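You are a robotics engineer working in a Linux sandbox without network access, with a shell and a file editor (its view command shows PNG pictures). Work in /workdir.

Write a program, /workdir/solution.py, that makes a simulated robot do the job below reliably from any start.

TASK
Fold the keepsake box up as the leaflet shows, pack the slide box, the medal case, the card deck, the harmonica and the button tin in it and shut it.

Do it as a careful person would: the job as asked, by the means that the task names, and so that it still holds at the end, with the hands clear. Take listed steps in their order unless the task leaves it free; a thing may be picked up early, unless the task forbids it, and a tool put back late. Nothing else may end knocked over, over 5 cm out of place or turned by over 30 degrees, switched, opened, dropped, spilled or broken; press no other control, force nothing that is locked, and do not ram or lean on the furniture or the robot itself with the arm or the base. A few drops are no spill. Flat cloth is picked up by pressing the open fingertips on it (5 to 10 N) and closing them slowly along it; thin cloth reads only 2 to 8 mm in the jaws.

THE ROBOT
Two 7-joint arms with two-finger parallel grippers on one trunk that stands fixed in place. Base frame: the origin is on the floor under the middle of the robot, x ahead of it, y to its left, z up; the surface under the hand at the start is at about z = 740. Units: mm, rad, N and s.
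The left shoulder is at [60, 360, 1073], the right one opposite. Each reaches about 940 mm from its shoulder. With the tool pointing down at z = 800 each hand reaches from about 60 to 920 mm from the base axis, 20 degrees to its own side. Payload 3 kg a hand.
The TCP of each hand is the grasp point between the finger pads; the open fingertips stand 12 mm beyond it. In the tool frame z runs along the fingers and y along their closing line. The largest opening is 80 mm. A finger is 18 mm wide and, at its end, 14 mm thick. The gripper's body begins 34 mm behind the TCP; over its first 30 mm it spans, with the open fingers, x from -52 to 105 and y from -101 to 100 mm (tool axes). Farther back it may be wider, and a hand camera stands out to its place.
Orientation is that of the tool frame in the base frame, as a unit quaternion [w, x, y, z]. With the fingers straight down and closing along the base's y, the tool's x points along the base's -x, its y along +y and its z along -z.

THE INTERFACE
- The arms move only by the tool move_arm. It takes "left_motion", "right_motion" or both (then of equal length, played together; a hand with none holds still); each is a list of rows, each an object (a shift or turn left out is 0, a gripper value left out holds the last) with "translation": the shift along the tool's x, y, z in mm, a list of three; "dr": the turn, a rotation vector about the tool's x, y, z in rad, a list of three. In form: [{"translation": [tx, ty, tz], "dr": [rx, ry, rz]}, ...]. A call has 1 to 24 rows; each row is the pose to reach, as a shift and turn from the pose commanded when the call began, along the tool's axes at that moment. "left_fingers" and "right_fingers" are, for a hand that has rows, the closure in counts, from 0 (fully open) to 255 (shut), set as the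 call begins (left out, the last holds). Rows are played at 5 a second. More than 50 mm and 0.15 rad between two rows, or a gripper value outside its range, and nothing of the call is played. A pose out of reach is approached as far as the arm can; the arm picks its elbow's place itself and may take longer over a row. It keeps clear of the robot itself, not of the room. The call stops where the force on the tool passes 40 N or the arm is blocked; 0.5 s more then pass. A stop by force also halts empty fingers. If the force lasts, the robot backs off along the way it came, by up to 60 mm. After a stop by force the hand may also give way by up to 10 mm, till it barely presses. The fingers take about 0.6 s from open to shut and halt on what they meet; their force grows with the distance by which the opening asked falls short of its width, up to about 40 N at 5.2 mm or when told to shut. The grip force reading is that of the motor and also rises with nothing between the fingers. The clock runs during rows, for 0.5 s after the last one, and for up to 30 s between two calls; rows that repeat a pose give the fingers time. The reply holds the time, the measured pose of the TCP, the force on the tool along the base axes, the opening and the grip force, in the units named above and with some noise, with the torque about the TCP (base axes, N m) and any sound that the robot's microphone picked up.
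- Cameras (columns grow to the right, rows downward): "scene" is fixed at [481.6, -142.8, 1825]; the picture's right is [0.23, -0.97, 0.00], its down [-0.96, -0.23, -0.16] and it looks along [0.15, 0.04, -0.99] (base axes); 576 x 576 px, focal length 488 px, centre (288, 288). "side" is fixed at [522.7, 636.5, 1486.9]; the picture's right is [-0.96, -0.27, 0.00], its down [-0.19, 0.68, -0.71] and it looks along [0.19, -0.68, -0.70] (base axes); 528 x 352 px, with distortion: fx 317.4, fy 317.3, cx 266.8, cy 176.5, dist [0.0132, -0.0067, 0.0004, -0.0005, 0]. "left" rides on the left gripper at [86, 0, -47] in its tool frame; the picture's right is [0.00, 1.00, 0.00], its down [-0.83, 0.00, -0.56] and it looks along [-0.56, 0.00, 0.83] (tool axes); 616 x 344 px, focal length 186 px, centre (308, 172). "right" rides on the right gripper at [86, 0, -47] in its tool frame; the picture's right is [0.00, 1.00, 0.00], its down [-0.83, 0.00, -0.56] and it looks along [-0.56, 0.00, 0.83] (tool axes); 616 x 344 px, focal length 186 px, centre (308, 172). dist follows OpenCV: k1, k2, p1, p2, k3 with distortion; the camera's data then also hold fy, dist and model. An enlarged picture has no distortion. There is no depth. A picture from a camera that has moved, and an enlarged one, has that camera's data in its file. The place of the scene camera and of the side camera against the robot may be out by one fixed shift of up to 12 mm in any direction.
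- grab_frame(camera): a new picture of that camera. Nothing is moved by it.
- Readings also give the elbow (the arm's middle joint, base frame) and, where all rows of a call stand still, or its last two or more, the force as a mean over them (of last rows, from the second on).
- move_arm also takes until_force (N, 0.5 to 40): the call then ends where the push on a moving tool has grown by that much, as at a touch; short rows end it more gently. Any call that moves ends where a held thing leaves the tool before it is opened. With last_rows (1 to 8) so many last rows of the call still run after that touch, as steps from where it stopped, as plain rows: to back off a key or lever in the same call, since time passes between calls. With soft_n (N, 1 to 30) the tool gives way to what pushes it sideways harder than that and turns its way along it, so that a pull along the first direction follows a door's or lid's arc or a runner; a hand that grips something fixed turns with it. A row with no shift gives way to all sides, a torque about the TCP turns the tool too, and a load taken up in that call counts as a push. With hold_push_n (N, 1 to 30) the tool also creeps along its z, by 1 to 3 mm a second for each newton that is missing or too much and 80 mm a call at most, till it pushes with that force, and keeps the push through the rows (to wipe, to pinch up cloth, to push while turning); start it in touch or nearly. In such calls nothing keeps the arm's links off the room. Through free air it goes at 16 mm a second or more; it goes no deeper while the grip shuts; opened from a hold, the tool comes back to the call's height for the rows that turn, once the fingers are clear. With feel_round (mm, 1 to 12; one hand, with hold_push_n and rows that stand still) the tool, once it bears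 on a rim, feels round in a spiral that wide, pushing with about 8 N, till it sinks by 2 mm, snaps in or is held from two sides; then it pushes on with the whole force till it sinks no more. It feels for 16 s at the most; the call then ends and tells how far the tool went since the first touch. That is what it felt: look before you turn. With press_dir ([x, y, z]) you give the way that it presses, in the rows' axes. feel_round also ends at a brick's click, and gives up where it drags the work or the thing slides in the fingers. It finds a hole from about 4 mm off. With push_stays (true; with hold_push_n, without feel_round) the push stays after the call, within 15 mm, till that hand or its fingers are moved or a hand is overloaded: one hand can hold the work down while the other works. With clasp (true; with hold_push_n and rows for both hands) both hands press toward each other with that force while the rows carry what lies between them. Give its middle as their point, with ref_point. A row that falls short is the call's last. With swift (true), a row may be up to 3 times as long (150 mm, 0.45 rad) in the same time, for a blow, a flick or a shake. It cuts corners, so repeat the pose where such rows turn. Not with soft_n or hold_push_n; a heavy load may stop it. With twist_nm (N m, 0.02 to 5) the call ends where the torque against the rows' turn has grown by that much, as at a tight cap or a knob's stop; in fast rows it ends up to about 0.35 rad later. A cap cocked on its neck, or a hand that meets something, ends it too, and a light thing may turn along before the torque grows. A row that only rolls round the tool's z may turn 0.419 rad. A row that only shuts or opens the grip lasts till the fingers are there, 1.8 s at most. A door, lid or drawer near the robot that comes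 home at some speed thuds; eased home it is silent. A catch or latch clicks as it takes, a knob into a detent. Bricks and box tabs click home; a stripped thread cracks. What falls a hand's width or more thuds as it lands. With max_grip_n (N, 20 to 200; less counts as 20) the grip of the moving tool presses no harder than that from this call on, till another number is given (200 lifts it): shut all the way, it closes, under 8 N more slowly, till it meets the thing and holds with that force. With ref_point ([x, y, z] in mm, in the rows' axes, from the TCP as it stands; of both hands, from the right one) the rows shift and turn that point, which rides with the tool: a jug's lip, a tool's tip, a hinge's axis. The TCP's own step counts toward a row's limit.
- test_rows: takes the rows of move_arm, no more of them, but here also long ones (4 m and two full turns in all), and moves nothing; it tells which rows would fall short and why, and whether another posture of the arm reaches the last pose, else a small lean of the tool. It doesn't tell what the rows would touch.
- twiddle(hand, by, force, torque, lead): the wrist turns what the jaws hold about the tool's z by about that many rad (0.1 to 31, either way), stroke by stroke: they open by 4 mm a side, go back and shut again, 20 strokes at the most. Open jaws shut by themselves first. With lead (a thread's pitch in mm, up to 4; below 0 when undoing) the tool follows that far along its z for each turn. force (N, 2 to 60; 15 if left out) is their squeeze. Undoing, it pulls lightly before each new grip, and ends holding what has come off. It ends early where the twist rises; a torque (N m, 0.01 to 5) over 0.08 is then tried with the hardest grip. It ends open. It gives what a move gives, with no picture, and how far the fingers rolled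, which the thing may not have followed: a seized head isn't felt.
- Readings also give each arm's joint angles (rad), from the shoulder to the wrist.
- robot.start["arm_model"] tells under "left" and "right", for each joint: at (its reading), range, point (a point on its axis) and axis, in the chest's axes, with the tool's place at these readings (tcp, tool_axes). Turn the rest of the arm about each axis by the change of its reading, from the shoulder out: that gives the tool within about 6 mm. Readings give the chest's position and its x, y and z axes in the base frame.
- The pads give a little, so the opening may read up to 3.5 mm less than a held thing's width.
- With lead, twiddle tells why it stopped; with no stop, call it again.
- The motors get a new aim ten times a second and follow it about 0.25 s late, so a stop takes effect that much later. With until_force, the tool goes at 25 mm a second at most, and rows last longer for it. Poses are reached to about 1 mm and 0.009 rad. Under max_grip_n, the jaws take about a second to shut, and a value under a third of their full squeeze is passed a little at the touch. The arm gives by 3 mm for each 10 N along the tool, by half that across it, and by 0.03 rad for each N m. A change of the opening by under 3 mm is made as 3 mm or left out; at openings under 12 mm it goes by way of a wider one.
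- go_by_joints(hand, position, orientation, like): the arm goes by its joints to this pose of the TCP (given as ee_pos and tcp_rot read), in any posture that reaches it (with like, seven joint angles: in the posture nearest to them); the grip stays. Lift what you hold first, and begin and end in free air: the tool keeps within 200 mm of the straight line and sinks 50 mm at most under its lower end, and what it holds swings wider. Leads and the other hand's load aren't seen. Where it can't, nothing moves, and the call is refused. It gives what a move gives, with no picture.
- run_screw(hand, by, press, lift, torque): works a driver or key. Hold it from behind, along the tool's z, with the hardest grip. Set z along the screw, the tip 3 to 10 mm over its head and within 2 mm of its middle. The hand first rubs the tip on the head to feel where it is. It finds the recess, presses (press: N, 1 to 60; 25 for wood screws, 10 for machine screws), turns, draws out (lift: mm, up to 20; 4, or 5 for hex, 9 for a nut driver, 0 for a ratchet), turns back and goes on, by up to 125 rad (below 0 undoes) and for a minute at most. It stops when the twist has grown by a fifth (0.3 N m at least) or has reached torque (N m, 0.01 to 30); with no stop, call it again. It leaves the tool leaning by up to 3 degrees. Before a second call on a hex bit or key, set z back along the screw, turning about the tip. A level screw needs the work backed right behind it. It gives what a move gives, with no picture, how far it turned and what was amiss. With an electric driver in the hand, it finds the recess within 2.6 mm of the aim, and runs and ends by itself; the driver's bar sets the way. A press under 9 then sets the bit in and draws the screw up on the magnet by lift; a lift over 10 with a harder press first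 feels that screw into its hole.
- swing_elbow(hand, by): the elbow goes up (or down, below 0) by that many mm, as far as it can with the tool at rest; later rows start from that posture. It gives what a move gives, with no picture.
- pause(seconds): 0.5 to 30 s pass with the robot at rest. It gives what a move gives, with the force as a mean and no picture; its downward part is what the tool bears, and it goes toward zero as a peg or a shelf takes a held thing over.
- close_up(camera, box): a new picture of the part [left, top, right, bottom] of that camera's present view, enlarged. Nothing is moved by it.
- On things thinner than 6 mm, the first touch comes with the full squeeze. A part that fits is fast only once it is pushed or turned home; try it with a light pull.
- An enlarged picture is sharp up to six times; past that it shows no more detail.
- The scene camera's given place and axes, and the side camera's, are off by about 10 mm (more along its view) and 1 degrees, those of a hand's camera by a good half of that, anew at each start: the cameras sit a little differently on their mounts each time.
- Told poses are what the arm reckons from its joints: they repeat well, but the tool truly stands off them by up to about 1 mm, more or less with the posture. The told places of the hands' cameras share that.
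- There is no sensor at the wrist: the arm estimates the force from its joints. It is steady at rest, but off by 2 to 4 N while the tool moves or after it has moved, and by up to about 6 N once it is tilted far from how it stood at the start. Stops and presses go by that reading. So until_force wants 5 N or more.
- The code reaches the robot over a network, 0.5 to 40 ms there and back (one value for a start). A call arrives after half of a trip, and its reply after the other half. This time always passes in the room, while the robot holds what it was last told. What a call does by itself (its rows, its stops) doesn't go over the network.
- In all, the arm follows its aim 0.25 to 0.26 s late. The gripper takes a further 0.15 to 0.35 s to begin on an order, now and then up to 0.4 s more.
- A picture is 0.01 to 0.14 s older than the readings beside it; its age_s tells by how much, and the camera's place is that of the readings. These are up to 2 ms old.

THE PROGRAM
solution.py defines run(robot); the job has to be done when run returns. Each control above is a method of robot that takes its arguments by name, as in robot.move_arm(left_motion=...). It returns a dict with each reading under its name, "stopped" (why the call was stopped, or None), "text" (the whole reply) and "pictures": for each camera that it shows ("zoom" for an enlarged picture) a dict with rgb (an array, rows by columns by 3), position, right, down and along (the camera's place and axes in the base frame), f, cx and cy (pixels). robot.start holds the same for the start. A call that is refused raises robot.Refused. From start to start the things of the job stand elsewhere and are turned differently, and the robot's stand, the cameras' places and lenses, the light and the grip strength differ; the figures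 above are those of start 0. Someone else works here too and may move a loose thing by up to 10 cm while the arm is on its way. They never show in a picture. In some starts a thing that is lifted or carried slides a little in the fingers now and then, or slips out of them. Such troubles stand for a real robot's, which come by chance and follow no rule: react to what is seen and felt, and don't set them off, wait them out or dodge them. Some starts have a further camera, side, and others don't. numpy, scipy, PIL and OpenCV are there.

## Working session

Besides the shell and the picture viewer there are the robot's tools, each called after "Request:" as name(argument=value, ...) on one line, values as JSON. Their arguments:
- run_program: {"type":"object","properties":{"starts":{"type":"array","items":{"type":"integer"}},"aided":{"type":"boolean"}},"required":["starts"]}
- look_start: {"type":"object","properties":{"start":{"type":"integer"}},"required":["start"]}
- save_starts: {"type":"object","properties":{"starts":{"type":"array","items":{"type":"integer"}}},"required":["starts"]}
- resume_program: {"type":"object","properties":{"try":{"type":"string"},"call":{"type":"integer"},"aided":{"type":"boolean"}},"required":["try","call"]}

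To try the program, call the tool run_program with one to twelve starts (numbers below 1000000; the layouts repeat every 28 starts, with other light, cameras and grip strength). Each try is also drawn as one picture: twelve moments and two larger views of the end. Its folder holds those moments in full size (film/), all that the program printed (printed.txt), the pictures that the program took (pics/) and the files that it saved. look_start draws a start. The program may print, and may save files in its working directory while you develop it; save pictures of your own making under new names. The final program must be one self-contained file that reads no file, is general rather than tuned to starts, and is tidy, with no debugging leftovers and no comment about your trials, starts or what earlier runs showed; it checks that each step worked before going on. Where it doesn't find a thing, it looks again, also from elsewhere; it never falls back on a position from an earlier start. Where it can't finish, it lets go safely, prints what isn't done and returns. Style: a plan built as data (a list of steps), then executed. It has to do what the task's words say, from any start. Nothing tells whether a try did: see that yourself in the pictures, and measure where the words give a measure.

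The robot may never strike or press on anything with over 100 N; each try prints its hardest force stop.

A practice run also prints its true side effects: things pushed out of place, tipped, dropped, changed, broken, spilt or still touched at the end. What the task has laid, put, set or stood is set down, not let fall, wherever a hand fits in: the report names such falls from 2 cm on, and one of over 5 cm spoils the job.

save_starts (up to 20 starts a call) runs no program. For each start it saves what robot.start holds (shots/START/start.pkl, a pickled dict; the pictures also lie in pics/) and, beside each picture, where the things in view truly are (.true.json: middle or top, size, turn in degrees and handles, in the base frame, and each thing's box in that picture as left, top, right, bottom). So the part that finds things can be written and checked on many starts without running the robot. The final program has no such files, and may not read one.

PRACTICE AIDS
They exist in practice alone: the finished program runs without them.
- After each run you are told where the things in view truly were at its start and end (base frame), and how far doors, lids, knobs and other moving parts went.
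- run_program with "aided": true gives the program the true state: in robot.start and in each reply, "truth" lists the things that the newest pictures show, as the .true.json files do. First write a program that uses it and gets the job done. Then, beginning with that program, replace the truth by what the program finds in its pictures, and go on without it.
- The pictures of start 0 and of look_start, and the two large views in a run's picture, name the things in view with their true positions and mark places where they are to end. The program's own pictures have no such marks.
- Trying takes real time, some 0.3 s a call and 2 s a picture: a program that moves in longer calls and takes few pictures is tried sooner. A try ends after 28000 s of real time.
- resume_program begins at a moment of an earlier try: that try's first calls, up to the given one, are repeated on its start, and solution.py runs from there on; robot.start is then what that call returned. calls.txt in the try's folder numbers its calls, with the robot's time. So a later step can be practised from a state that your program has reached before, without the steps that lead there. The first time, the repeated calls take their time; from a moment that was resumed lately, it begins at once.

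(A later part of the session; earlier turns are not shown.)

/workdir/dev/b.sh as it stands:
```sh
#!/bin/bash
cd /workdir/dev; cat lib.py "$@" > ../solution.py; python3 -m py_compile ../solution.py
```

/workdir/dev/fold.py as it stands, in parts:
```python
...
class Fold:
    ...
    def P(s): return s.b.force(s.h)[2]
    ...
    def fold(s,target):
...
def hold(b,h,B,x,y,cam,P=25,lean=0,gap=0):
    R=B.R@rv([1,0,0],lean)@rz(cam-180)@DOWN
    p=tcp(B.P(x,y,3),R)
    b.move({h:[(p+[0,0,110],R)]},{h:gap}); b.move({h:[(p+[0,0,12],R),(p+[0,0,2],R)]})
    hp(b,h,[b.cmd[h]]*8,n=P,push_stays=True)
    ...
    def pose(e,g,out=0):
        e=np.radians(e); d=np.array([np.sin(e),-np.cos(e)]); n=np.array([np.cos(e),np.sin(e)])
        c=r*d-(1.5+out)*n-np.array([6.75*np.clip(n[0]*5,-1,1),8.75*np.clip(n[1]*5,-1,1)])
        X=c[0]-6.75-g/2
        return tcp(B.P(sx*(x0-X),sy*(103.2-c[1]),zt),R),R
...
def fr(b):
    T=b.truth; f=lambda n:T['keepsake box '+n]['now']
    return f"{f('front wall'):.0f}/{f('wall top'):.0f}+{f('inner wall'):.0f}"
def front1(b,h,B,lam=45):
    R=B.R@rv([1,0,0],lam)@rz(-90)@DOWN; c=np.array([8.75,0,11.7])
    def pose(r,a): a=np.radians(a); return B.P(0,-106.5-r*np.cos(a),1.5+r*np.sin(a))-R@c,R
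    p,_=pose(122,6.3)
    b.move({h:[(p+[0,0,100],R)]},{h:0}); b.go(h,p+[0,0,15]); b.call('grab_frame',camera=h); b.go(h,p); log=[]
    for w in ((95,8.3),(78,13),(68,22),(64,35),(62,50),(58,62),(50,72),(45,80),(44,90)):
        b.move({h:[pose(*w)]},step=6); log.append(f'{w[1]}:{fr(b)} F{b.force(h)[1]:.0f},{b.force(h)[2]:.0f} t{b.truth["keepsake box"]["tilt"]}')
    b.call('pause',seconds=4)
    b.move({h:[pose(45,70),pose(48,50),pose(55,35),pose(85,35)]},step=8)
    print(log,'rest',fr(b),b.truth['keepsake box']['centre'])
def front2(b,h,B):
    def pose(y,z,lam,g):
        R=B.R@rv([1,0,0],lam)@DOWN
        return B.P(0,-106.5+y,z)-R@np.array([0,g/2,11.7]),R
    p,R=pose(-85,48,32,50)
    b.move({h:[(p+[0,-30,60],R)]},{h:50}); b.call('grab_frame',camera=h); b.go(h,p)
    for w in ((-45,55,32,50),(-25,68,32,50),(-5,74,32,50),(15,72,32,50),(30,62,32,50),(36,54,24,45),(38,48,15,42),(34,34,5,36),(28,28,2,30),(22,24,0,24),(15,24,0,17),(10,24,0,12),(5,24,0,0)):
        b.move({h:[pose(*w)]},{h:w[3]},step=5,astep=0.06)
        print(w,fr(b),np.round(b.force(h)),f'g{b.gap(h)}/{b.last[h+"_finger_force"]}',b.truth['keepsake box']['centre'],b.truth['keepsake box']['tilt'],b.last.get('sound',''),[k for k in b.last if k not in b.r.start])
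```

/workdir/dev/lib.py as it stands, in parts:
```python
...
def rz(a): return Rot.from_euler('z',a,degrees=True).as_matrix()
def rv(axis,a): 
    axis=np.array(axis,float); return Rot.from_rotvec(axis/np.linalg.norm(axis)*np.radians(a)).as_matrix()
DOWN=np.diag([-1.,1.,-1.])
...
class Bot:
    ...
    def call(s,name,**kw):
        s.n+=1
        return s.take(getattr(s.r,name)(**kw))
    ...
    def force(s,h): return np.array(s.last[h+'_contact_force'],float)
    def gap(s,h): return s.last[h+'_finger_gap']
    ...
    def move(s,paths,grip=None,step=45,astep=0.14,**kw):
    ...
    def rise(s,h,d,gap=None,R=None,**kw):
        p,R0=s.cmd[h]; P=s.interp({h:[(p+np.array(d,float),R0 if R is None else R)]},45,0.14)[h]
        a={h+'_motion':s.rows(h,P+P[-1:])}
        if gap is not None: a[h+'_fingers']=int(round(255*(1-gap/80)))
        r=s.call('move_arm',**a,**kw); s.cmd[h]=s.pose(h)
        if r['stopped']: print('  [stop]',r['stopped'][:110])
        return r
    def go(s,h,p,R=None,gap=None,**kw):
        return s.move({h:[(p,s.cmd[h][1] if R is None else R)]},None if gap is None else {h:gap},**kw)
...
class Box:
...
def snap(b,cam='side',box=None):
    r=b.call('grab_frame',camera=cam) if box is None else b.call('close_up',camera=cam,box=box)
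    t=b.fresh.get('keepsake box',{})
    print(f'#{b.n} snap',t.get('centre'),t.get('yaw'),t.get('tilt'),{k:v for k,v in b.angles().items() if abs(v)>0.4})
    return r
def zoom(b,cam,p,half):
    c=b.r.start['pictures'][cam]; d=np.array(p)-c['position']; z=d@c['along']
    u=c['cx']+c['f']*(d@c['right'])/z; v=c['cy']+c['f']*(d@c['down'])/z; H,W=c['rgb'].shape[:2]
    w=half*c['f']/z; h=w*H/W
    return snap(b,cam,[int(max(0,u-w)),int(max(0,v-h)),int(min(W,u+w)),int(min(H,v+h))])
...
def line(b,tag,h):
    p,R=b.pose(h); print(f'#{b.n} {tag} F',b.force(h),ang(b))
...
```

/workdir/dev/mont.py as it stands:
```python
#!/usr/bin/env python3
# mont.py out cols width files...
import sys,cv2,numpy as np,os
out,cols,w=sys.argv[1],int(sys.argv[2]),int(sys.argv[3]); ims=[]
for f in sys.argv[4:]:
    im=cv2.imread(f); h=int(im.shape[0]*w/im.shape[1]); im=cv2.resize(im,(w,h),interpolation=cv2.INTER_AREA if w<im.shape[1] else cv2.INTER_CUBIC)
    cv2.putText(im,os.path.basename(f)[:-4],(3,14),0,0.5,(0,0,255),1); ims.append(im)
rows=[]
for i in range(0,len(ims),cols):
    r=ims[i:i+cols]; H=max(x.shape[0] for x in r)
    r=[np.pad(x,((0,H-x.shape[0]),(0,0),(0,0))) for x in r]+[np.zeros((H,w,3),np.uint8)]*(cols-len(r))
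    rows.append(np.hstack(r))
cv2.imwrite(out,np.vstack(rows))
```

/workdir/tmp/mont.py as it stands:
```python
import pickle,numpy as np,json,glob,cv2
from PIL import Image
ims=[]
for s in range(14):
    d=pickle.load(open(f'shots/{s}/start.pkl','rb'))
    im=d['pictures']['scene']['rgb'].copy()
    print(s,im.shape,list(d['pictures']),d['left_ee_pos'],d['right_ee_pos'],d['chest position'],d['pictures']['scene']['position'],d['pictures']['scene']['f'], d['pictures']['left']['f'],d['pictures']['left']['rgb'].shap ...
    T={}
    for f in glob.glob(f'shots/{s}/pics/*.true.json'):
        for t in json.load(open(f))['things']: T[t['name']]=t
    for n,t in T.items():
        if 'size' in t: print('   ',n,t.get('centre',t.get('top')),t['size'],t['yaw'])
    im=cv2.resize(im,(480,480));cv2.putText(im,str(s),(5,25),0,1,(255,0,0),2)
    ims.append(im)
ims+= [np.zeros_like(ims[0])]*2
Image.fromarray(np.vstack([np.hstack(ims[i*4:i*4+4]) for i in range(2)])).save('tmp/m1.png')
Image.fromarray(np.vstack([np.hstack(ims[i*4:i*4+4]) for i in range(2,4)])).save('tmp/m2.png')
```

Request:
resume_program(try="042_start10", call=430, aided=true)

```text
start 10: the program ran to its end; ended at 707 s after 21 calls; force stops 7, the hardest at 47 N; side effects: keep box inner is still touched; keep box left side is still touched; picture: runs/043_start10/film.png
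truly, at the start (base frame, mm): keepsake box middle [622.0, -43.0, 741.0], turned -4.0 degrees; slide box middle [656.0, 464.0, 750.0], turned 52.0 degrees; keepsake box inside top [622.0, -42.0, 743.0], turned -4.0 degrees; medal case middle [811.0, 419.0, 750.0], turned -10.0 degrees; card deck middle [537.0, -503.0, 749.0], turned -175.0 degrees; harmonica middle [652.0, -360.0, 749.0], turned 114.0 degrees; button tin middle [883.0, -291.0, 750.0], turned -138.0 degrees; keepsake box inner wall middle [607.0, -232.0, 741.0], turned to 0.0 degrees (shut 90.0, open 0.0); keepsake box left front ear middle [485.0, -166.0, 741.0], turned to -0.0 degrees (shut 90.0, open 0.0); keepsake box wall top middle [610.0, -204.0, 741.0], turned to -0.0 degrees (shut 90.0, open 0.0); keepsake box left back ear middle [505.0, 97.0, 741.0], turned to 0.0 degrees (shut 90.0, open 0.0); keepsake box back wall middle [632.0, 88.0, 741.0], turned to -0.0 degrees (shut 90.0, open 0.0); keepsake box front wall middle [612.0, -175.0, 741.0], turned to -0.0 degrees (shut 90.0, open 0.0); keepsake box left lid wing middle [524.0, 227.0, 741.0], turned to 0.0 degrees (shut 90.0, open 0.0); keepsake box lid middle [641.0, 215.0, 741.0], turned to 0.0 degrees (shut 90.0, open 0.0); keepsake box left side middle [495.0, -34.0, 741.0], turned to 0.0 degrees (shut 90.0, open 0.0)
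truly, at the end (base frame, mm): keepsake box middle [656.0, 11.0, 741.0], turned -1.0 degrees; slide box middle [656.0, 464.0, 750.0], turned 52.0 degrees; keepsake box inside top [656.0, 13.0, 743.0], turned -1.0 degrees; medal case middle [811.0, 419.0, 750.0], turned -10.0 degrees; card deck middle [537.0, -503.0, 749.0], turned -175.0 degrees; harmonica middle [654.0, -334.0, 749.0], turned 113.0 degrees; button tin middle [883.0, -291.0, 750.0], turned -138.0 degrees; keepsake box inner wall middle [655.0, -76.0, 803.0], turned to 69.2 degrees (shut 90.0, open 0.0); keepsake box wall top middle [655.0, -102.0, 796.0], turned to 19.0 degrees (shut 90.0, open 0.0); keepsake box front wall middle [655.0, -99.0, 767.0], turned to 82.5 degrees (shut 90.0, open 0.0); keepsake box back wall middle [658.0, 143.0, 741.0], turned to 0.0 degrees (shut 90.0, open 0.0); keepsake box left back ear middle [578.0, 114.0, 773.0], turned to 92.2 degrees (shut 90.0, open 0.0); keepsake box left front ear middle [576.0, -92.0, 773.0], turned to 89.7 degrees (shut 90.0, open 0.0); keepsake box right back ear middle [737.0, 111.0, 773.0], turned to 93.9 degrees (shut 90.0, open 0.0); keepsake box left side middle [549.0, 12.0, 766.0], turned to 76.6 degrees (shut 90.0, open 0.0); keepsake box right side middle [764.0, 10.0, 767.0], turned to 77.3 degrees (shut 90.0, open 0.0)
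truly, parts that move: keepsake box inner wall turns from 90 (shut) to 0 (open) degrees: 0 at the start, 0 to 69.3 on the way, 69.2 at the end; keepsake box left front ear turns from 90 (shut) to 0 (open) degrees: -0 at the start, -7 to 143.8 on the way, 89.7 at the end; keepsake box wall top turns from 90 (shut) to 0 (open) degrees: -0 at the start, -0.5 to 25.2 on the way, 19 at the end; keepsake box left back ear turns from 90 (shut) to 0 (open) degrees: 0 at the start, -6.9 to 160.2 on the way, 92.2 at the end; keepsake box back wall turns from 90 (shut) to 0 (open) degrees: -0 at the start, -0.2 to 1.3 on the way, 0 at the end; keepsake box front wall turns from 90 (shut) to 0 (open) degrees: -0 at the start, -0 to 102.2 on the way, 82.5 at the end; keepsake box left lid wing turns from 90 (shut) to 0 (open) degrees: 0 at the start, 0 to 0.1 on the way, 0.1 at the end; keepsake box lid turns from 90 (shut) to 0 (open) degrees: 0 at the start, 0 to 0.1 on the way, -0 at the end
'stopped in row 6 (right hand)']
  [stop] stopped in row 7 (right hand): the force on the tool passed its limit at 46 N (the readings are from after the
(15, 24, 0, 17) 96/24+52 [ 0. -2.  2.] g29.7/0.0 [655.0, 13.0, 741.0] 0  ["right joints allow a turn about the tool's z of", 'stopped in row 7 (right hand)']
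  [stop] stopped in row 7 (right hand): the force on the tool passed its limit at 47 N (the readings are from after the
(10, 24, 0, 12) 86/19+64 [1. 1. 3.] g12.7/1.5 [656.0, 12.0, 741.0] 0  ["right joints allow a turn about the tool's z of", 'stopped in row 7 (right hand)']
  [stop] stopped in row 8 (right hand): the force on the tool passed its limit at 45 N (the readings are from after the
(5, 24, 0, 0) 83/19+69 [-1.  1.  6.] g4.6/0.1 [656.0, 11.0, 741.0] 0  ["right joints allow a turn about the tool's z of", 'stopped in row 8 (right hand)']
time_s: 707.4
left_ee_pos: [641.9, 81.6, 755.4]
left_tcp_rot: [0.007, 0.717, 0.697, 0.007]
left_contact_force: [0.7, -0.3, 2.2]
left_wrist_torque: [-0.02, 0.14, 0.23]
left_finger_gap: 0.0
left_finger_force: 17.8
left_joint angles: [0.29, 0.782, 0.159, 1.805, -0.225, 0.555, -1.009]
left_elbow: [325.0, 268.1, 1240.0]
right_ee_pos: [655.3, -82.2, 816.7]
right_tcp_rot: [0.019, 0.017, 0.999, 0.025]
right_contact_force: [-0.8, 1.1, 5.6]
right_wrist_torque: [0.26, 0.14, -0.01]
right_finger_gap: 4.6
right_finger_force: 0.1
right_joint angles: [0.555, 0.663, -0.129, 1.826, 0.188, 0.607, 0.339]
right_elbow: [286.0, -231.9, 1272.0]
right joints allow a turn about the tool's z of: [1.92, -4.712]
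chest position: [-0.2, -0.1, 1073.0]
chest axes: [[1.0, 0.0, 0.0002], [0.0, 1.0, 0.0002], [-0.0002, -0.0002, 1.0]]
stops so far: 9, the hardest at 47 N
stopped in row 8 (right hand): the force on the tool passed its limit at 45 N (the readings are from after the stop); the commanded pose is now the measured one
#19 snap [656.0, 11.0, 741.0] -1.0 0 {'inner wall': 69.3, 'wall top': 19.0, 'front wall': 82.7, 'left back ear': 92.2, 'right front ear': 87.6, 'left front ear': 90.1, 'right back ear': 93.9, 'left side': 76.5}
#20 snap [656.0, 11.0, 741.0] -1.0 0 {'inner wall': 69.3, 'wall top': 19.0, 'front wall': 82.5, 'left back ear': 92.2, 'right front ear': 87.5, 'left front ear': 89.7, 'right back ear': 93.9, 'left side': 76.6}
#21 snap [656.0, 11.0, 741.0] -1.0 0 {'inner wall': 69.3, 'wall top': 19.0, 'front wall': 82.5, 'left back ear': 92.2, 'right front ear': 87.5, 'left front ear': 89.7, 'right back ear': 93.9, 'left side': 76.6}
```

```bash
cd /workdir; head -20 runs/043_start10/printed.txt | cut -c1-130; ls runs/043_start10/pics | tail -8; python3 dev/mont.py tmp/m.png 2 700 $(ls runs/043_start10/pics/*.png | tail -4)
```

```text
(-45, 55, 32, 50) 58/1+27 [-0. -0. -1.] g50.0/0.1 [647.0, 2.0, 741.0] 0  ["right joints allow a turn about the tool's z of"]
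(-25, 68, 32, 50) 74/1+27 [ 1. -0. -2.] g50.0/0.0 [647.0, 2.0, 744.0] 1  ["right joints allow a turn about the tool's z of"]
(-5, 74, 32, 50) 88/2+27 [ 1. -1. -0.] g49.7/0.0 [647.0, 3.0, 744.0] 1  ["right joints allow a turn about the tool's z of"]
(15, 72, 32, 50) 93/8+39 [ 2. -2. -2.] g49.7/0.1 [648.0, 3.0, 742.0] 0  ["right joints allow a turn about the tool's z of"]
(30, 62, 32, 50) 99/14+49 [ 0. -6.  6.] g50.0/0.1 [648.0, 5.0, 741.0] 0  ["right joints allow a turn about the tool's z of"]
(36, 54, 24, 45) 102/22+54 [-2. -4.  9.] g44.8/0.0 [648.0, 5.0, 741.0] 0  ["right joints allow a turn about the tool's z of"]
  [short] right [ 1.7 -1.7 10.4] []
(38, 48, 15, 42) 102/24+52 [-4. -7. 20.] g41.0/0.0 [648.0, 5.0, 741.0] 0  ["right joints allow a turn about the tool's z of"]
  [stop] stopped in row 4 (right hand): the force on the tool passed its limit at 45 N (the readings are from after the
(34, 34, 5, 36) 100/25+48 [3. 2. 4.] g36.2/0.5 [650.0, 8.0, 741.0] 0  ["right joints allow a turn about the tool's z of", 'stopped
  [stop] stopped in row 5 (right hand): the force on the tool passed its limit at 46 N (the readings are from after the
(28, 28, 2, 30) 98/23+49 [1. 0. 6.] g30.2/0.2 [652.0, 9.0, 741.0] 0  ["right joints allow a turn about the tool's z of", 'stopped 
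  [stop] stopped in row 6 (right hand): the force on the tool passed its limit at 47 N (the readings are from after the
(22, 24, 0, 24) 97/23+50 [ 2. -2.  5.] g24.3/0.1 [654.0, 10.0, 741.0] 0  ["right joints allow a turn about the tool's z of", 'stop
  [stop] stopped in row 7 (right hand): the force on the tool passed its limit at 46 N (the readings are from after the
(15, 24, 0, 17) 96/24+52 [ 0. -2.  2.] g29.7/0.0 [655.0, 13.0, 741.0] 0  ["right joints allow a turn about the tool's z of", 'stop
  [stop] stopped in row 7 (right hand): the force on the tool passed its limit at 47 N (the readings are from after the
(10, 24, 0, 12) 86/19+64 [1. 1. 3.] g12.7/1.5 [656.0, 12.0, 741.0] 0  ["right joints allow a turn about the tool's z of", 'stopped
  [stop] stopped in row 8 (right hand): the force on the tool passed its limit at 45 N (the readings are from after the
(5, 24, 0, 0) 83/19+69 [-1.  1.  6.] g4.6/0.1 [656.0, 11.0, 741.0] 0  ["right joints allow a turn about the tool's z of", 'stopped
486_right.json
486_right.png
501_side.json
501_side.png
502_left.json
502_left.png
503_zoom.json
503_zoom.png
```

View /workdir/tmp/m.png

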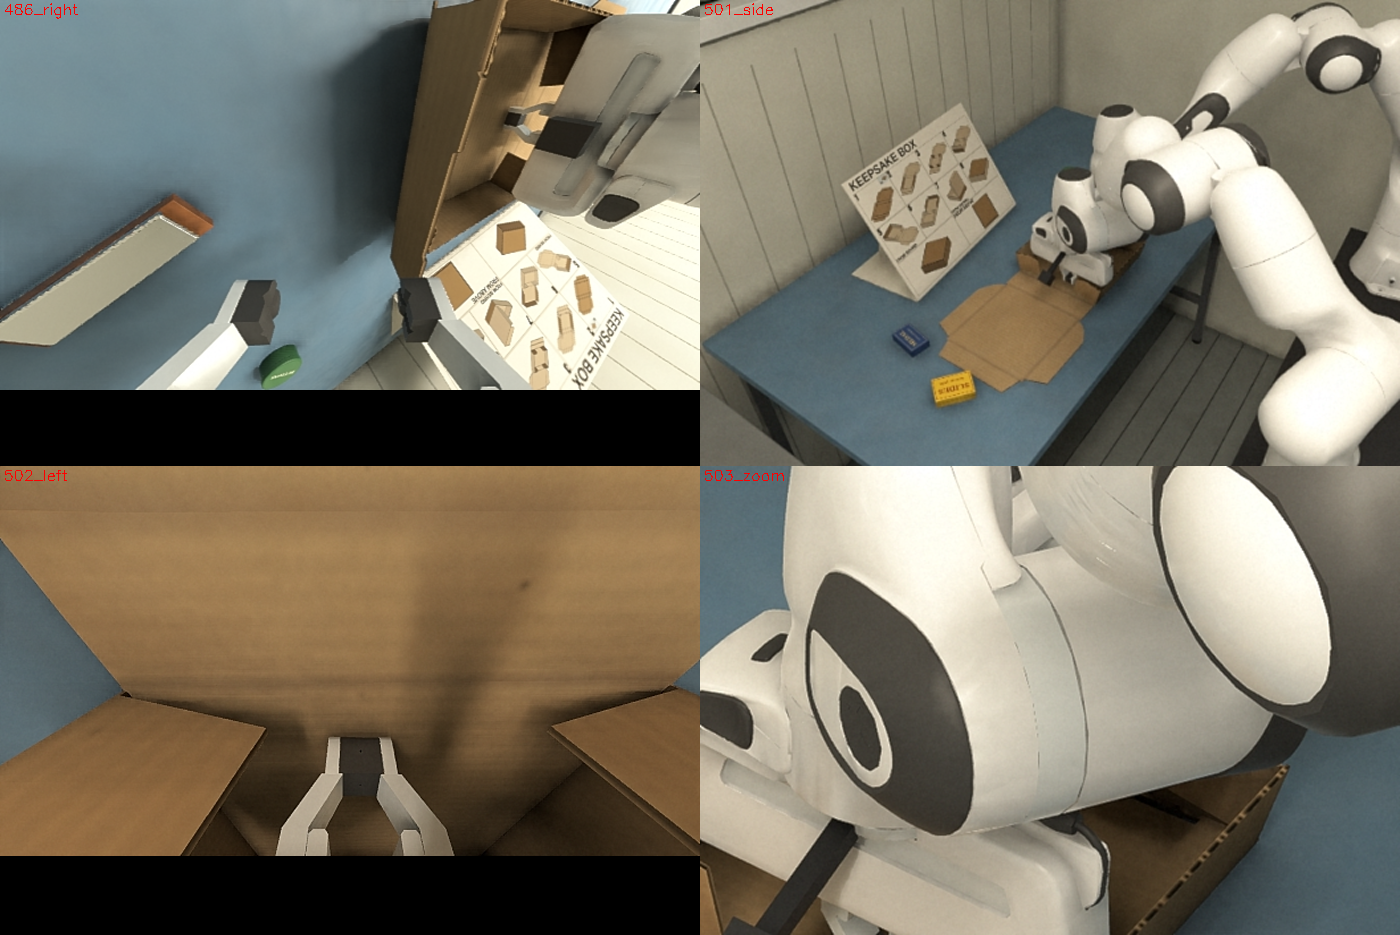

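```bash
cd /workdir
cat > dev/e12.py <<'EOF'
def run(robot):
    b=Bot(robot); B=Box(b)
    b.move({'left':[([480,420,950],DOWN)],'right':[([500,-420,950],DOWN)]},{'left':80,'right':80})
    for h,x,y,cam in (('right',-90,-150,-90),('right',0,-150,-90),('left',-90,150,90),('left',-70,330,90)):
        R=B.R@rz(cam-180)@DOWN@rv([0,1,0],34)
        p=B.P(x,y,150)-R@np.array([86,0,-47])
        if h=='left' and y==150: b.go('right',[500,-420,950],DOWN)
        b.go(h,p,R); b.call('close_up',camera=h,box=[188,60,428,250])
EOF
dev/b.sh fold.py e12.py; cat tmp/rect.py
```

```text
import pickle,numpy as np,json,glob,cv2
from PIL import Image
def rect(c,x0,x1,y0,y1,res,z=740):
    xs=np.arange(x1,x0,-res);ys=np.arange(y1,y0,-res)
    X,Y=np.meshgrid(xs,ys,indexing='ij')
    d=np.stack([X,Y,np.full_like(X,z)],-1)-c['position']
    w=d@c['along'];u=c['cx']+c['f']*(d@c['right'])/w;v=c['cy']+c['f']*(d@c['down'])/w
    return cv2.remap(c['rgb'],(u-.5).astype('f4'),(v-.5).astype('f4'),cv2.INTER_LINEAR)
ims=[]
for s in range(14):
    d=pickle.load(open(f'shots/{s}/start.pkl','rb'))
    im=rect(d['pictures']['scene'],300.,1300.,-800.,800.,3.2)
    for x in range(400,1300,100): cv2.line(im,(0,int((1300-x)/3.2)),(499,int((1300-x)/3.2)),(255,255,0) if x%500==0 else (90,90,90),1)
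    for y in range(-600,700,200): cv2.line(im,(int((800-y)/3.2),0),(int((800-y)/3.2),400),(255,255,0) if y==0 else (90,90,90),1)
    cv2.putText(im,str(s),(5,25),0,1,(255,0,0),2)
    ims.append(im)
ims+= [np.zeros_like(ims[0])]*2
Image.fromarray(np.vstack([np.hstack(ims[i*4:i*4+4]) for i in range(4)])).save('tmp/m1.png')
```

Request:
run_program(starts=[10], aided=true)

```text
start 10: the program ran to its end; ended at 13 s after 10 calls; force stops 0; side effects: none; picture: runs/044_start10/film.png
truly, at the start (base frame, mm): keepsake box middle [622.0, -43.0, 741.0], turned -4.0 degrees; slide box middle [656.0, 464.0, 750.0], turned 52.0 degrees; keepsake box inside top [622.0, -42.0, 743.0], turned -4.0 degrees; medal case middle [811.0, 419.0, 750.0], turned -10.0 degrees; card deck middle [537.0, -503.0, 749.0], turned -175.0 degrees; harmonica middle [652.0, -360.0, 749.0], turned 114.0 degrees; button tin middle [883.0, -291.0, 750.0], turned -138.0 degrees; keepsake box inner wall middle [607.0, -232.0, 741.0], turned to 0.0 degrees (shut 90.0, open 0.0); keepsake box left front ear middle [485.0, -166.0, 741.0], turned to -0.0 degrees (shut 90.0, open 0.0); keepsake box wall top middle [610.0, -204.0, 741.0], turned to -0.0 degrees (shut 90.0, open 0.0); keepsake box left back ear middle [505.0, 97.0, 741.0], turned to 0.0 degrees (shut 90.0, open 0.0); keepsake box back wall middle [632.0, 88.0, 741.0], turned to -0.0 degrees (shut 90.0, open 0.0); keepsake box front wall middle [612.0, -175.0, 741.0], turned to -0.0 degrees (shut 90.0, open 0.0); keepsake box left lid wing middle [524.0, 227.0, 741.0], turned to 0.0 degrees (shut 90.0, open 0.0); keepsake box lid middle [641.0, 215.0, 741.0], turned to 0.0 degrees (shut 90.0, open 0.0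); keepsake box left side middle [495.0, -34.0, 741.0], turned to 0.0 degrees (shut 90.0, open 0.0)
truly, at the end (base frame, mm): keepsake box middle [622.0, -43.0, 741.0], turned -4.0 degrees; slide box middle [656.0, 464.0, 750.0], turned 52.0 degrees; keepsake box inside top [622.0, -42.0, 743.0], turned -4.0 degrees; medal case middle [811.0, 419.0, 750.0], turned -10.0 degrees; card deck middle [537.0, -503.0, 749.0], turned -175.0 degrees; harmonica middle [652.0, -360.0, 749.0], turned 114.0 degrees; button tin middle [883.0, -291.0, 750.0], turned -138.0 degrees; keepsake box left lid wing middle [524.0, 227.0, 741.0], turned to 0.0 degrees (shut 90.0, open 0.0); keepsake box lid middle [641.0, 215.0, 741.0], turned to 0.0 degrees (shut 90.0, open 0.0); keepsake box lid flap middle [650.0, 337.0, 741.0], turned to 0.0 degrees (shut 90.0, open 0.0); keepsake box left back ear middle [505.0, 97.0, 741.0], turned to 0.0 degrees (shut 90.0, open 0.0); keepsake box back wall middle [632.0, 88.0, 741.0], turned to -0.0 degrees (shut 90.0, open 0.0); keepsake box right lid wing middle [758.0, 210.0, 741.0], turned to 0.0 degrees (shut 90.0, open 0.0); keepsake box right back ear middle [758.0, 78.0, 741.0], turned to 0.0 degrees (shut 90.0, open 0.0); keepsake box left side middle [495.0, -34.0, 741.0], turned to 0.0 degrees (shut 90.0, open 0.0); keepsake box inner wall middle [607.0, -232.0, 741.0], turned to 0.0 degrees (shut 90.0, open 0.0)
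truly, parts that move: keepsake box inner wall turns from 90 (shut) to 0 (open) degrees: 0 at the start, 0 to 0 on the way, 0 at the end; keepsake box left front ear turns from 90 (shut) to 0 (open) degrees: -0 at the start, -0 to -0 on the way, -0 at the end; keepsake box wall top turns from 90 (shut) to 0 (open) degrees: -0 at the start, -0 to -0 on the way, -0 at the end; keepsake box left back ear turns from 90 (shut) to 0 (open) degrees: 0 at the start, 0 to 0 on the way, 0 at the end; keepsake box back wall turns from 90 (shut) to 0 (open) degrees: -0 at the start, -0 to -0 on the way, -0 at the end; keepsake box front wall turns from 90 (shut) to 0 (open) degrees: -0 at the start, -0 to -0 on the way, -0 at the end; keepsake box left lid wing turns from 90 (shut) to 0 (open) degrees: 0 at the start, 0 to 0 on the way, 0 at the end; keepsake box lid turns from 90 (shut) to 0 (open) degrees: 0 at the start, 0 to 0 on the way, 0 at the end
```

```bash
cd /workdir; ls runs/044_start10/pics; cat runs/044_start10/pics/*zoom.json | head -c 600; cat > tmp/r2.py <<'EOF'
import json,glob,cv2,numpy as np
from PIL import Image
fs=sorted(glob.glob('runs/044_start10/pics/*zoom.png'))
yaw=np.radians(-4.4);c=np.array([622,-43,743.])
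out=[]
for f,(x0,y0) in zip(fs,((-90,-150),(0,-150),(-90,150),(-70,330))):
    J=json.load(open(f[:-3]+'json'));im=np.array(Image.open(f).convert('RGB'))
    res=0.25;n=700
    X,Y=np.meshgrid(x0+(np.arange(n)-n/2)*res,y0-(np.arange(n)-n/2)*res)
    P=np.stack([c[0]+X*np.cos(yaw)-Y*np.sin(yaw),c[1]+X*np.sin(yaw)+Y*np.cos(yaw),np.full_like(X,743)],-1)-J['position']
    w=P@J['along'];u=J['cx']+J['f']*(P@J['right'])/w;v=J['cy']+J['f']*(P@J['down'])/w
    r=cv2.remap(im,(u-.5).astype('f4'),(v-.5).astype('f4'),cv2.INTER_LINEAR)
    for k in range(-80,81,20):
        p=int(n/2+k/res);cv2.line(r,(p,0),(p,8),(255,255,0));cv2.putText(r,str(x0+k),(p-12,20),0,.4,(255,255,0))
        cv2.line(r,(0,p),(8,p),(255,255,0));cv2.putText(r,str(y0-k),(10,p+4),0,.4,(255,255,0))
    out.append(r)
Image.fromarray(np.vstack([np.hstack(out[:2]),np.hstack(out[2:])])).save('tmp/m.png')
EOF
python3 tmp/r2.py
```

```text
000_left.json
000_left.png
000_right.json
000_right.png
000_scene.json
000_scene.png
000_side.json
000_side.png
003_zoom.json
003_zoom.png
006_zoom.json
006_zoom.png
010_zoom.json
010_zoom.png
012_zoom.json
012_zoom.png
{"position": [522.4, -185.9, 888.9], "right": [-0.9977, 0.0666, 0.0022], "down": [0.0666, 0.9977, -0.0011], "along": [-0.0023, -0.0009, -1.0], "f": 337.5, "cx": 308.0, "cy": 202.8, "age_s": 0.109}{"position": [612.1, -192.0, 888.7], "right": [-0.9976, 0.0682, 0.0051], "down": [0.0682, 0.9976, 0.0013], "along": [-0.005, 0.0017, -1.0], "f": 337.5, "cx": 308.0, "cy": 202.8, "age_s": 0.081}{"position": [542.7, 113.5, 890.3], "right": [0.9976, -0.0689, -0.0016], "down": [-0.0688, -0.9976, 0.0059], "along": [-0.002, -0.0058, -1.0], "f": 337.5, "cx": 308.0, "cy": 202.8, "age_s": 0.094}{"position": [5
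```

View /workdir/tmp/m.png

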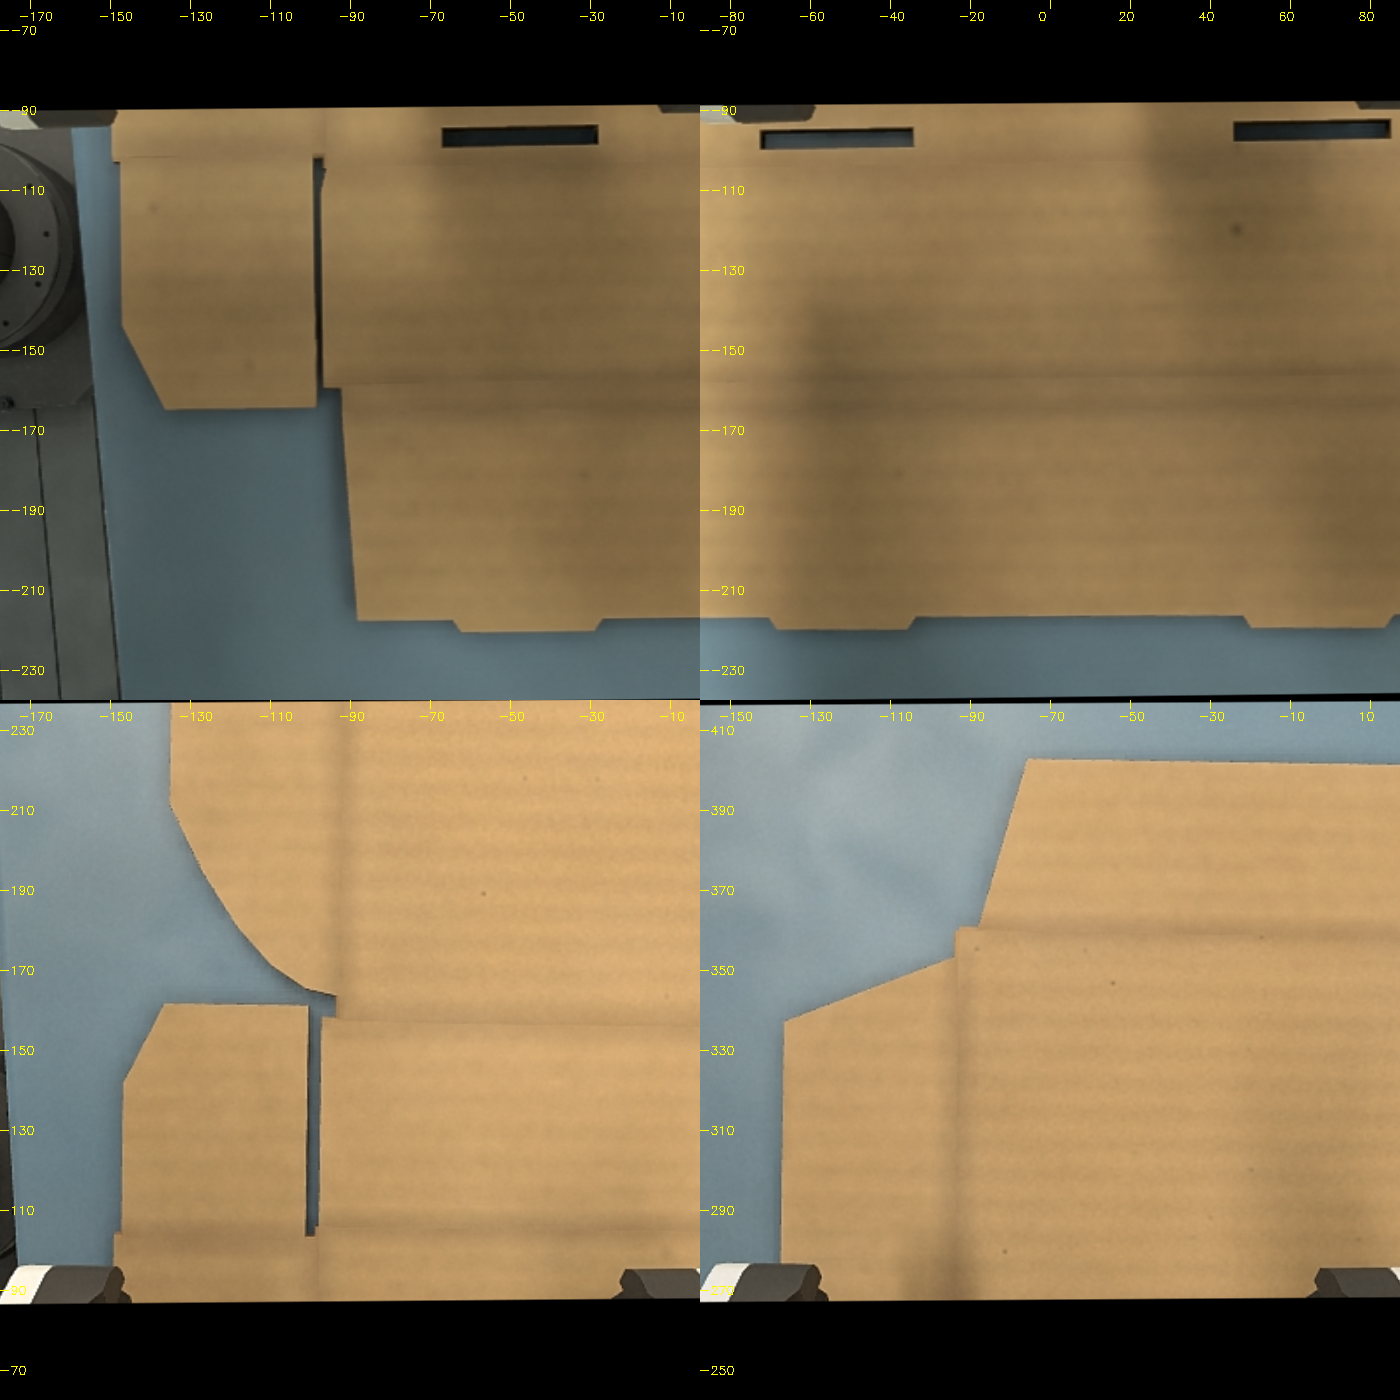

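```bash
cd /workdir
python3 - <<'EOF'
s=open('/workdir/dev/fold.py').read()
s=s.replace("(64,35),(62,50),(58,62),(50,72),(45,80),(44,90))","(65,35),(65,50),(65,62),(65,74),(65,84))")
s=s.replace("[pose(45,70),pose(48,50),pose(55,35),pose(85,35)]","[pose(65,70),pose(65,50),pose(68,35),pose(85,35)]")
i=s.index("def front2(")
s=s[:i]+'''def roll_pose(B,th,phi,r,lam,gmax=52,back=1.5,g=None):
    e=lambda a:np.array([-np.cos(np.radians(a)),np.sin(np.radians(a))])
    ab=th+phi; C=np.array([0,1.5])+51.1*e(th)+6.5*e(th+phi*(0.15+0.35*phi/180))+r*e(ab)+1.5*e(ab-90)
    if ab<180-lam: C=C+13.5*e(ab)-13.5*e(180-lam)
    if g is None: g=min(gmax,(C[0]+back)/np.cos(np.radians(lam))) if phi>70 else gmax
    R=B.R@rv([1,0,0],lam)@DOWN
    return (B.P(0,-106.5+C[0],C[1])-R@np.array([0,g/2,11.7]),R),g
def front2(b,h,B):
    (p,R),g=roll_pose(B,25,28,30,32)
    b.move({h:[(p+[0,-20,50],R)]},{h:g}); b.call('grab_frame',camera='left'); b.go(h,p); b.call('grab_frame',camera=h)
    T=b.truth; f=lambda n:T['keepsake box '+n]['now']
    for w in ((50,28,30,32),(70,30,30,32),(86,33,30,32),(88,48,29,32),(88,62,28.5,32),(89,76,28,32),(89,90,28,32),(89,105,28,24),(89,120,28,16),(90,135,29,9),(90,150,31,3),(90,162,32,0),(90,172,33,0),(90,180,33,0)):
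        q,g=roll_pose(B,*w)
        r=b.move({h:[q]},{h:g},step=5,astep=0.06)
        print(w[:2],fr(b),np.round(b.force(h)).astype(int),f'g{b.gap(h)}/{b.last[h+"_finger_force"]:.0f}',T['keepsake box']['centre'][1:],f"s{f('left side'):.0f},{f('right side'):.0f} e{f('left front ear'):.0f},{f('right front ear'):.0f}",[k+str(b.last[k]) for k in b.last if k not in b.r.start and 'allow' not in k and 'still' not in k])
        if r['stopped']: return
    q,g=roll_pose(B,90,180,33,0,g=9.5); b.move({h:[q]*5},{h:0});print(fr(b),b.gap(h),b.last['text'][-200:])
'''
open('/workdir/dev/fold.py','w').write(s)
EOF
cat > dev/e11.py <<'EOF'
def run(robot):
    b=Bot(robot); b.k=2.5; h='right'
    b.call('grab_frame',camera='scene'); B=Box(b)
    hold(b,'left',B,0,85,90,P=28)
    front1(b,'right',B); print('CALL',b.n)
    b.rise(h,[0,-40,70])
    front2(b,h,B); snap(b,'right')
EOF
dev/b.sh fold.py e11.py
```

```text
(no output)
```

Request:
resume_program(try="042_start10", call=410, aided=true)

```text
start 10: the program ran to its end; ended at 700 s after 35 calls; force stops 1, the hardest at 47 N; side effects: keep box is still touched; keep box inner is still touched; picture: runs/045_start10/film.png
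truly, at the start (base frame, mm): keepsake box middle [622.0, -43.0, 741.0], turned -4.0 degrees; slide box middle [656.0, 464.0, 750.0], turned 52.0 degrees; keepsake box inside top [622.0, -42.0, 743.0], turned -4.0 degrees; medal case middle [811.0, 419.0, 750.0], turned -10.0 degrees; card deck middle [537.0, -503.0, 749.0], turned -175.0 degrees; harmonica middle [652.0, -360.0, 749.0], turned 114.0 degrees; button tin middle [883.0, -291.0, 750.0], turned -138.0 degrees; keepsake box inner wall middle [607.0, -232.0, 741.0], turned to 0.0 degrees (shut 90.0, open 0.0); keepsake box left front ear middle [485.0, -166.0, 741.0], turned to -0.0 degrees (shut 90.0, open 0.0); keepsake box wall top middle [610.0, -204.0, 741.0], turned to -0.0 degrees (shut 90.0, open 0.0); keepsake box left back ear middle [505.0, 97.0, 741.0], turned to 0.0 degrees (shut 90.0, open 0.0); keepsake box back wall middle [632.0, 88.0, 741.0], turned to -0.0 degrees (shut 90.0, open 0.0); keepsake box front wall middle [612.0, -175.0, 741.0], turned to -0.0 degrees (shut 90.0, open 0.0); keepsake box left lid wing middle [524.0, 227.0, 741.0], turned to 0.0 degrees (shut 90.0, open 0.0); keepsake box lid middle [641.0, 215.0, 741.0], turned to 0.0 degrees (shut 90.0, open 0.0); keepsake box left side middle [495.0, -34.0, 741.0], turned to 0.0 degrees (shut 90.0, open 0.0)
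truly, at the end (base frame, mm): keepsake box middle [646.0, -1.0, 741.0], turned -3.0 degrees; slide box middle [656.0, 464.0, 750.0], turned 52.0 degrees; keepsake box inside top [647.0, 1.0, 743.0], turned -3.0 degrees; medal case middle [811.0, 419.0, 750.0], turned -10.0 degrees; card deck middle [537.0, -503.0, 749.0], turned -175.0 degrees; harmonica middle [653.0, -336.0, 749.0], turned 114.0 degrees; button tin middle [883.0, -291.0, 750.0], turned -138.0 degrees; keepsake box wall top middle [641.0, -105.0, 796.0], turned to 11.9 degrees (shut 90.0, open 0.0); keepsake box inner wall middle [643.0, -79.0, 799.0], turned to 76.5 degrees (shut 90.0, open 0.0); keepsake box front wall middle [641.0, -107.0, 767.0], turned to 92.3 degrees (shut 90.0, open 0.0); keepsake box back wall middle [653.0, 131.0, 742.0], turned to 0.0 degrees (shut 90.0, open 0.0); keepsake box left back ear middle [573.0, 105.0, 772.0], turned to 92.0 degrees (shut 90.0, open 0.0); keepsake box left front ear middle [564.0, -95.0, 772.0], turned to 101.2 degrees (shut 90.0, open 0.0); keepsake box right back ear middle [730.0, 98.0, 772.0], turned to 89.7 degrees (shut 90.0, open 0.0); keepsake box left side middle [540.0, 4.0, 767.0], turned to 79.2 degrees (shut 90.0, open 0.0); keepsake box right side middle [753.0, -6.0, 767.0], turned to 79.1 degrees (shut 90.0, open 0.0)
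truly, parts that move: keepsake box inner wall turns from 90 (shut) to 0 (open) degrees: 0 at the start, 0 to 76.8 on the way, 76.5 at the end; keepsake box left front ear turns from 90 (shut) to 0 (open) degrees: -0 at the start, -7 to 143.8 on the way, 101.2 at the end; keepsake box wall top turns from 90 (shut) to 0 (open) degrees: -0 at the start, -0 to 14.6 on the way, 11.9 at the end; keepsake box left back ear turns from 90 (shut) to 0 (open) degrees: 0 at the start, -6.9 to 160.2 on the way, 92 at the end; keepsake box back wall turns from 90 (shut) to 0 (open) degrees: -0 at the start, -0.2 to 0.1 on the way, 0 at the end; keepsake box front wall turns from 90 (shut) to 0 (open) degrees: -0 at the start, -0 to 93.5 on the way, 92.3 at the end; keepsake box left lid wing turns from 90 (shut) to 0 (open) degrees: 0 at the start, 0 to 0.1 on the way, 0.1 at the end; keepsake box lid turns from 90 (shut) to 0 (open) degrees: 0 at the start, 0 to 0.1 on the way, -0 at the end
['8.3:0/1+26 F-1,5 t0', '13:5/4+33 F-1,0 t0', '22:15/5+35 F-2,-2 t0', '35:29/5+35 F-3,-2 t0', '50:45/5+34 F-4,-1 t0', '62:57/5+33 F-3,-1 t0', '74:68/5+33 F-2,0 t0', '84:79/5+32 F-1,2 t0'] rest 42/1+27 [644.0, -2.0, 741.0]
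CALL 19
(50, 28) 50/1+27 [ 0  0 -1] g51.6/0 [-2.0, 741.0] s80,80 e79,81 []
(70, 30) 68/3+30 [ 1  0 -1] g51.6/0 [-2.0, 741.0] s80,80 e84,84 []
(86, 33) 83/5+34 [-1 -1 -1] g51.3/0 [-2.0, 741.0] s80,80 e88,88 []
(88, 48) 86/8+43 [ 1 -1  3] g51.8/0 [-2.0, 741.0] s80,80 e89,89 []
(88, 62) 88/11+50 [2 0 3] g52.1/1 [-2.0, 741.0] s80,80 e89,89 []
(89, 76) 93/13+52 [-1 -4  4] g35.1/0 [-2.0, 741.0] s79,80 e108,106 []
(89, 90) 93/15+66 [ 0 -1  4] g38.6/1 [-2.0, 741.0] s79,80 e109,107 []
(89, 105) 94/14+74 [-3 -1 12] g35.9/2 [-2.0, 741.0] s79,80 e109,106 []
  [short] right [ 0.3  0.9 13.3] ['left_still pressing with:28']
(89, 120) 93/14+76 [-8  1 27] g33.2/3 [-2.0, 741.0] s79,80 e109,107 []
  [stop] stopped in row 3 (right hand): the force on the tool passed its limit at 47 N (the readings are from after the
(90, 135) 92/12+77 [1 1 3] g34.3/2 [-1.0, 741.0] s79,80 e100,100 ['stopped in row 3 (right hand)the force on the tool passed its limit at 47 N (the readings are from after the stop); the commanded pose is now the measured one']
#35 snap [646.0, -1.0, 741.0] -3.0 0 {'wall top': 11.9, 'inner wall': 76.5, 'front wall': 92.3, 'left back ear': 92.0, 'left front ear': 101.2, 'right back ear': 89.7, 'right front ear': 101.0, 'left side': 79.2, 'right side': 79.1}
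```

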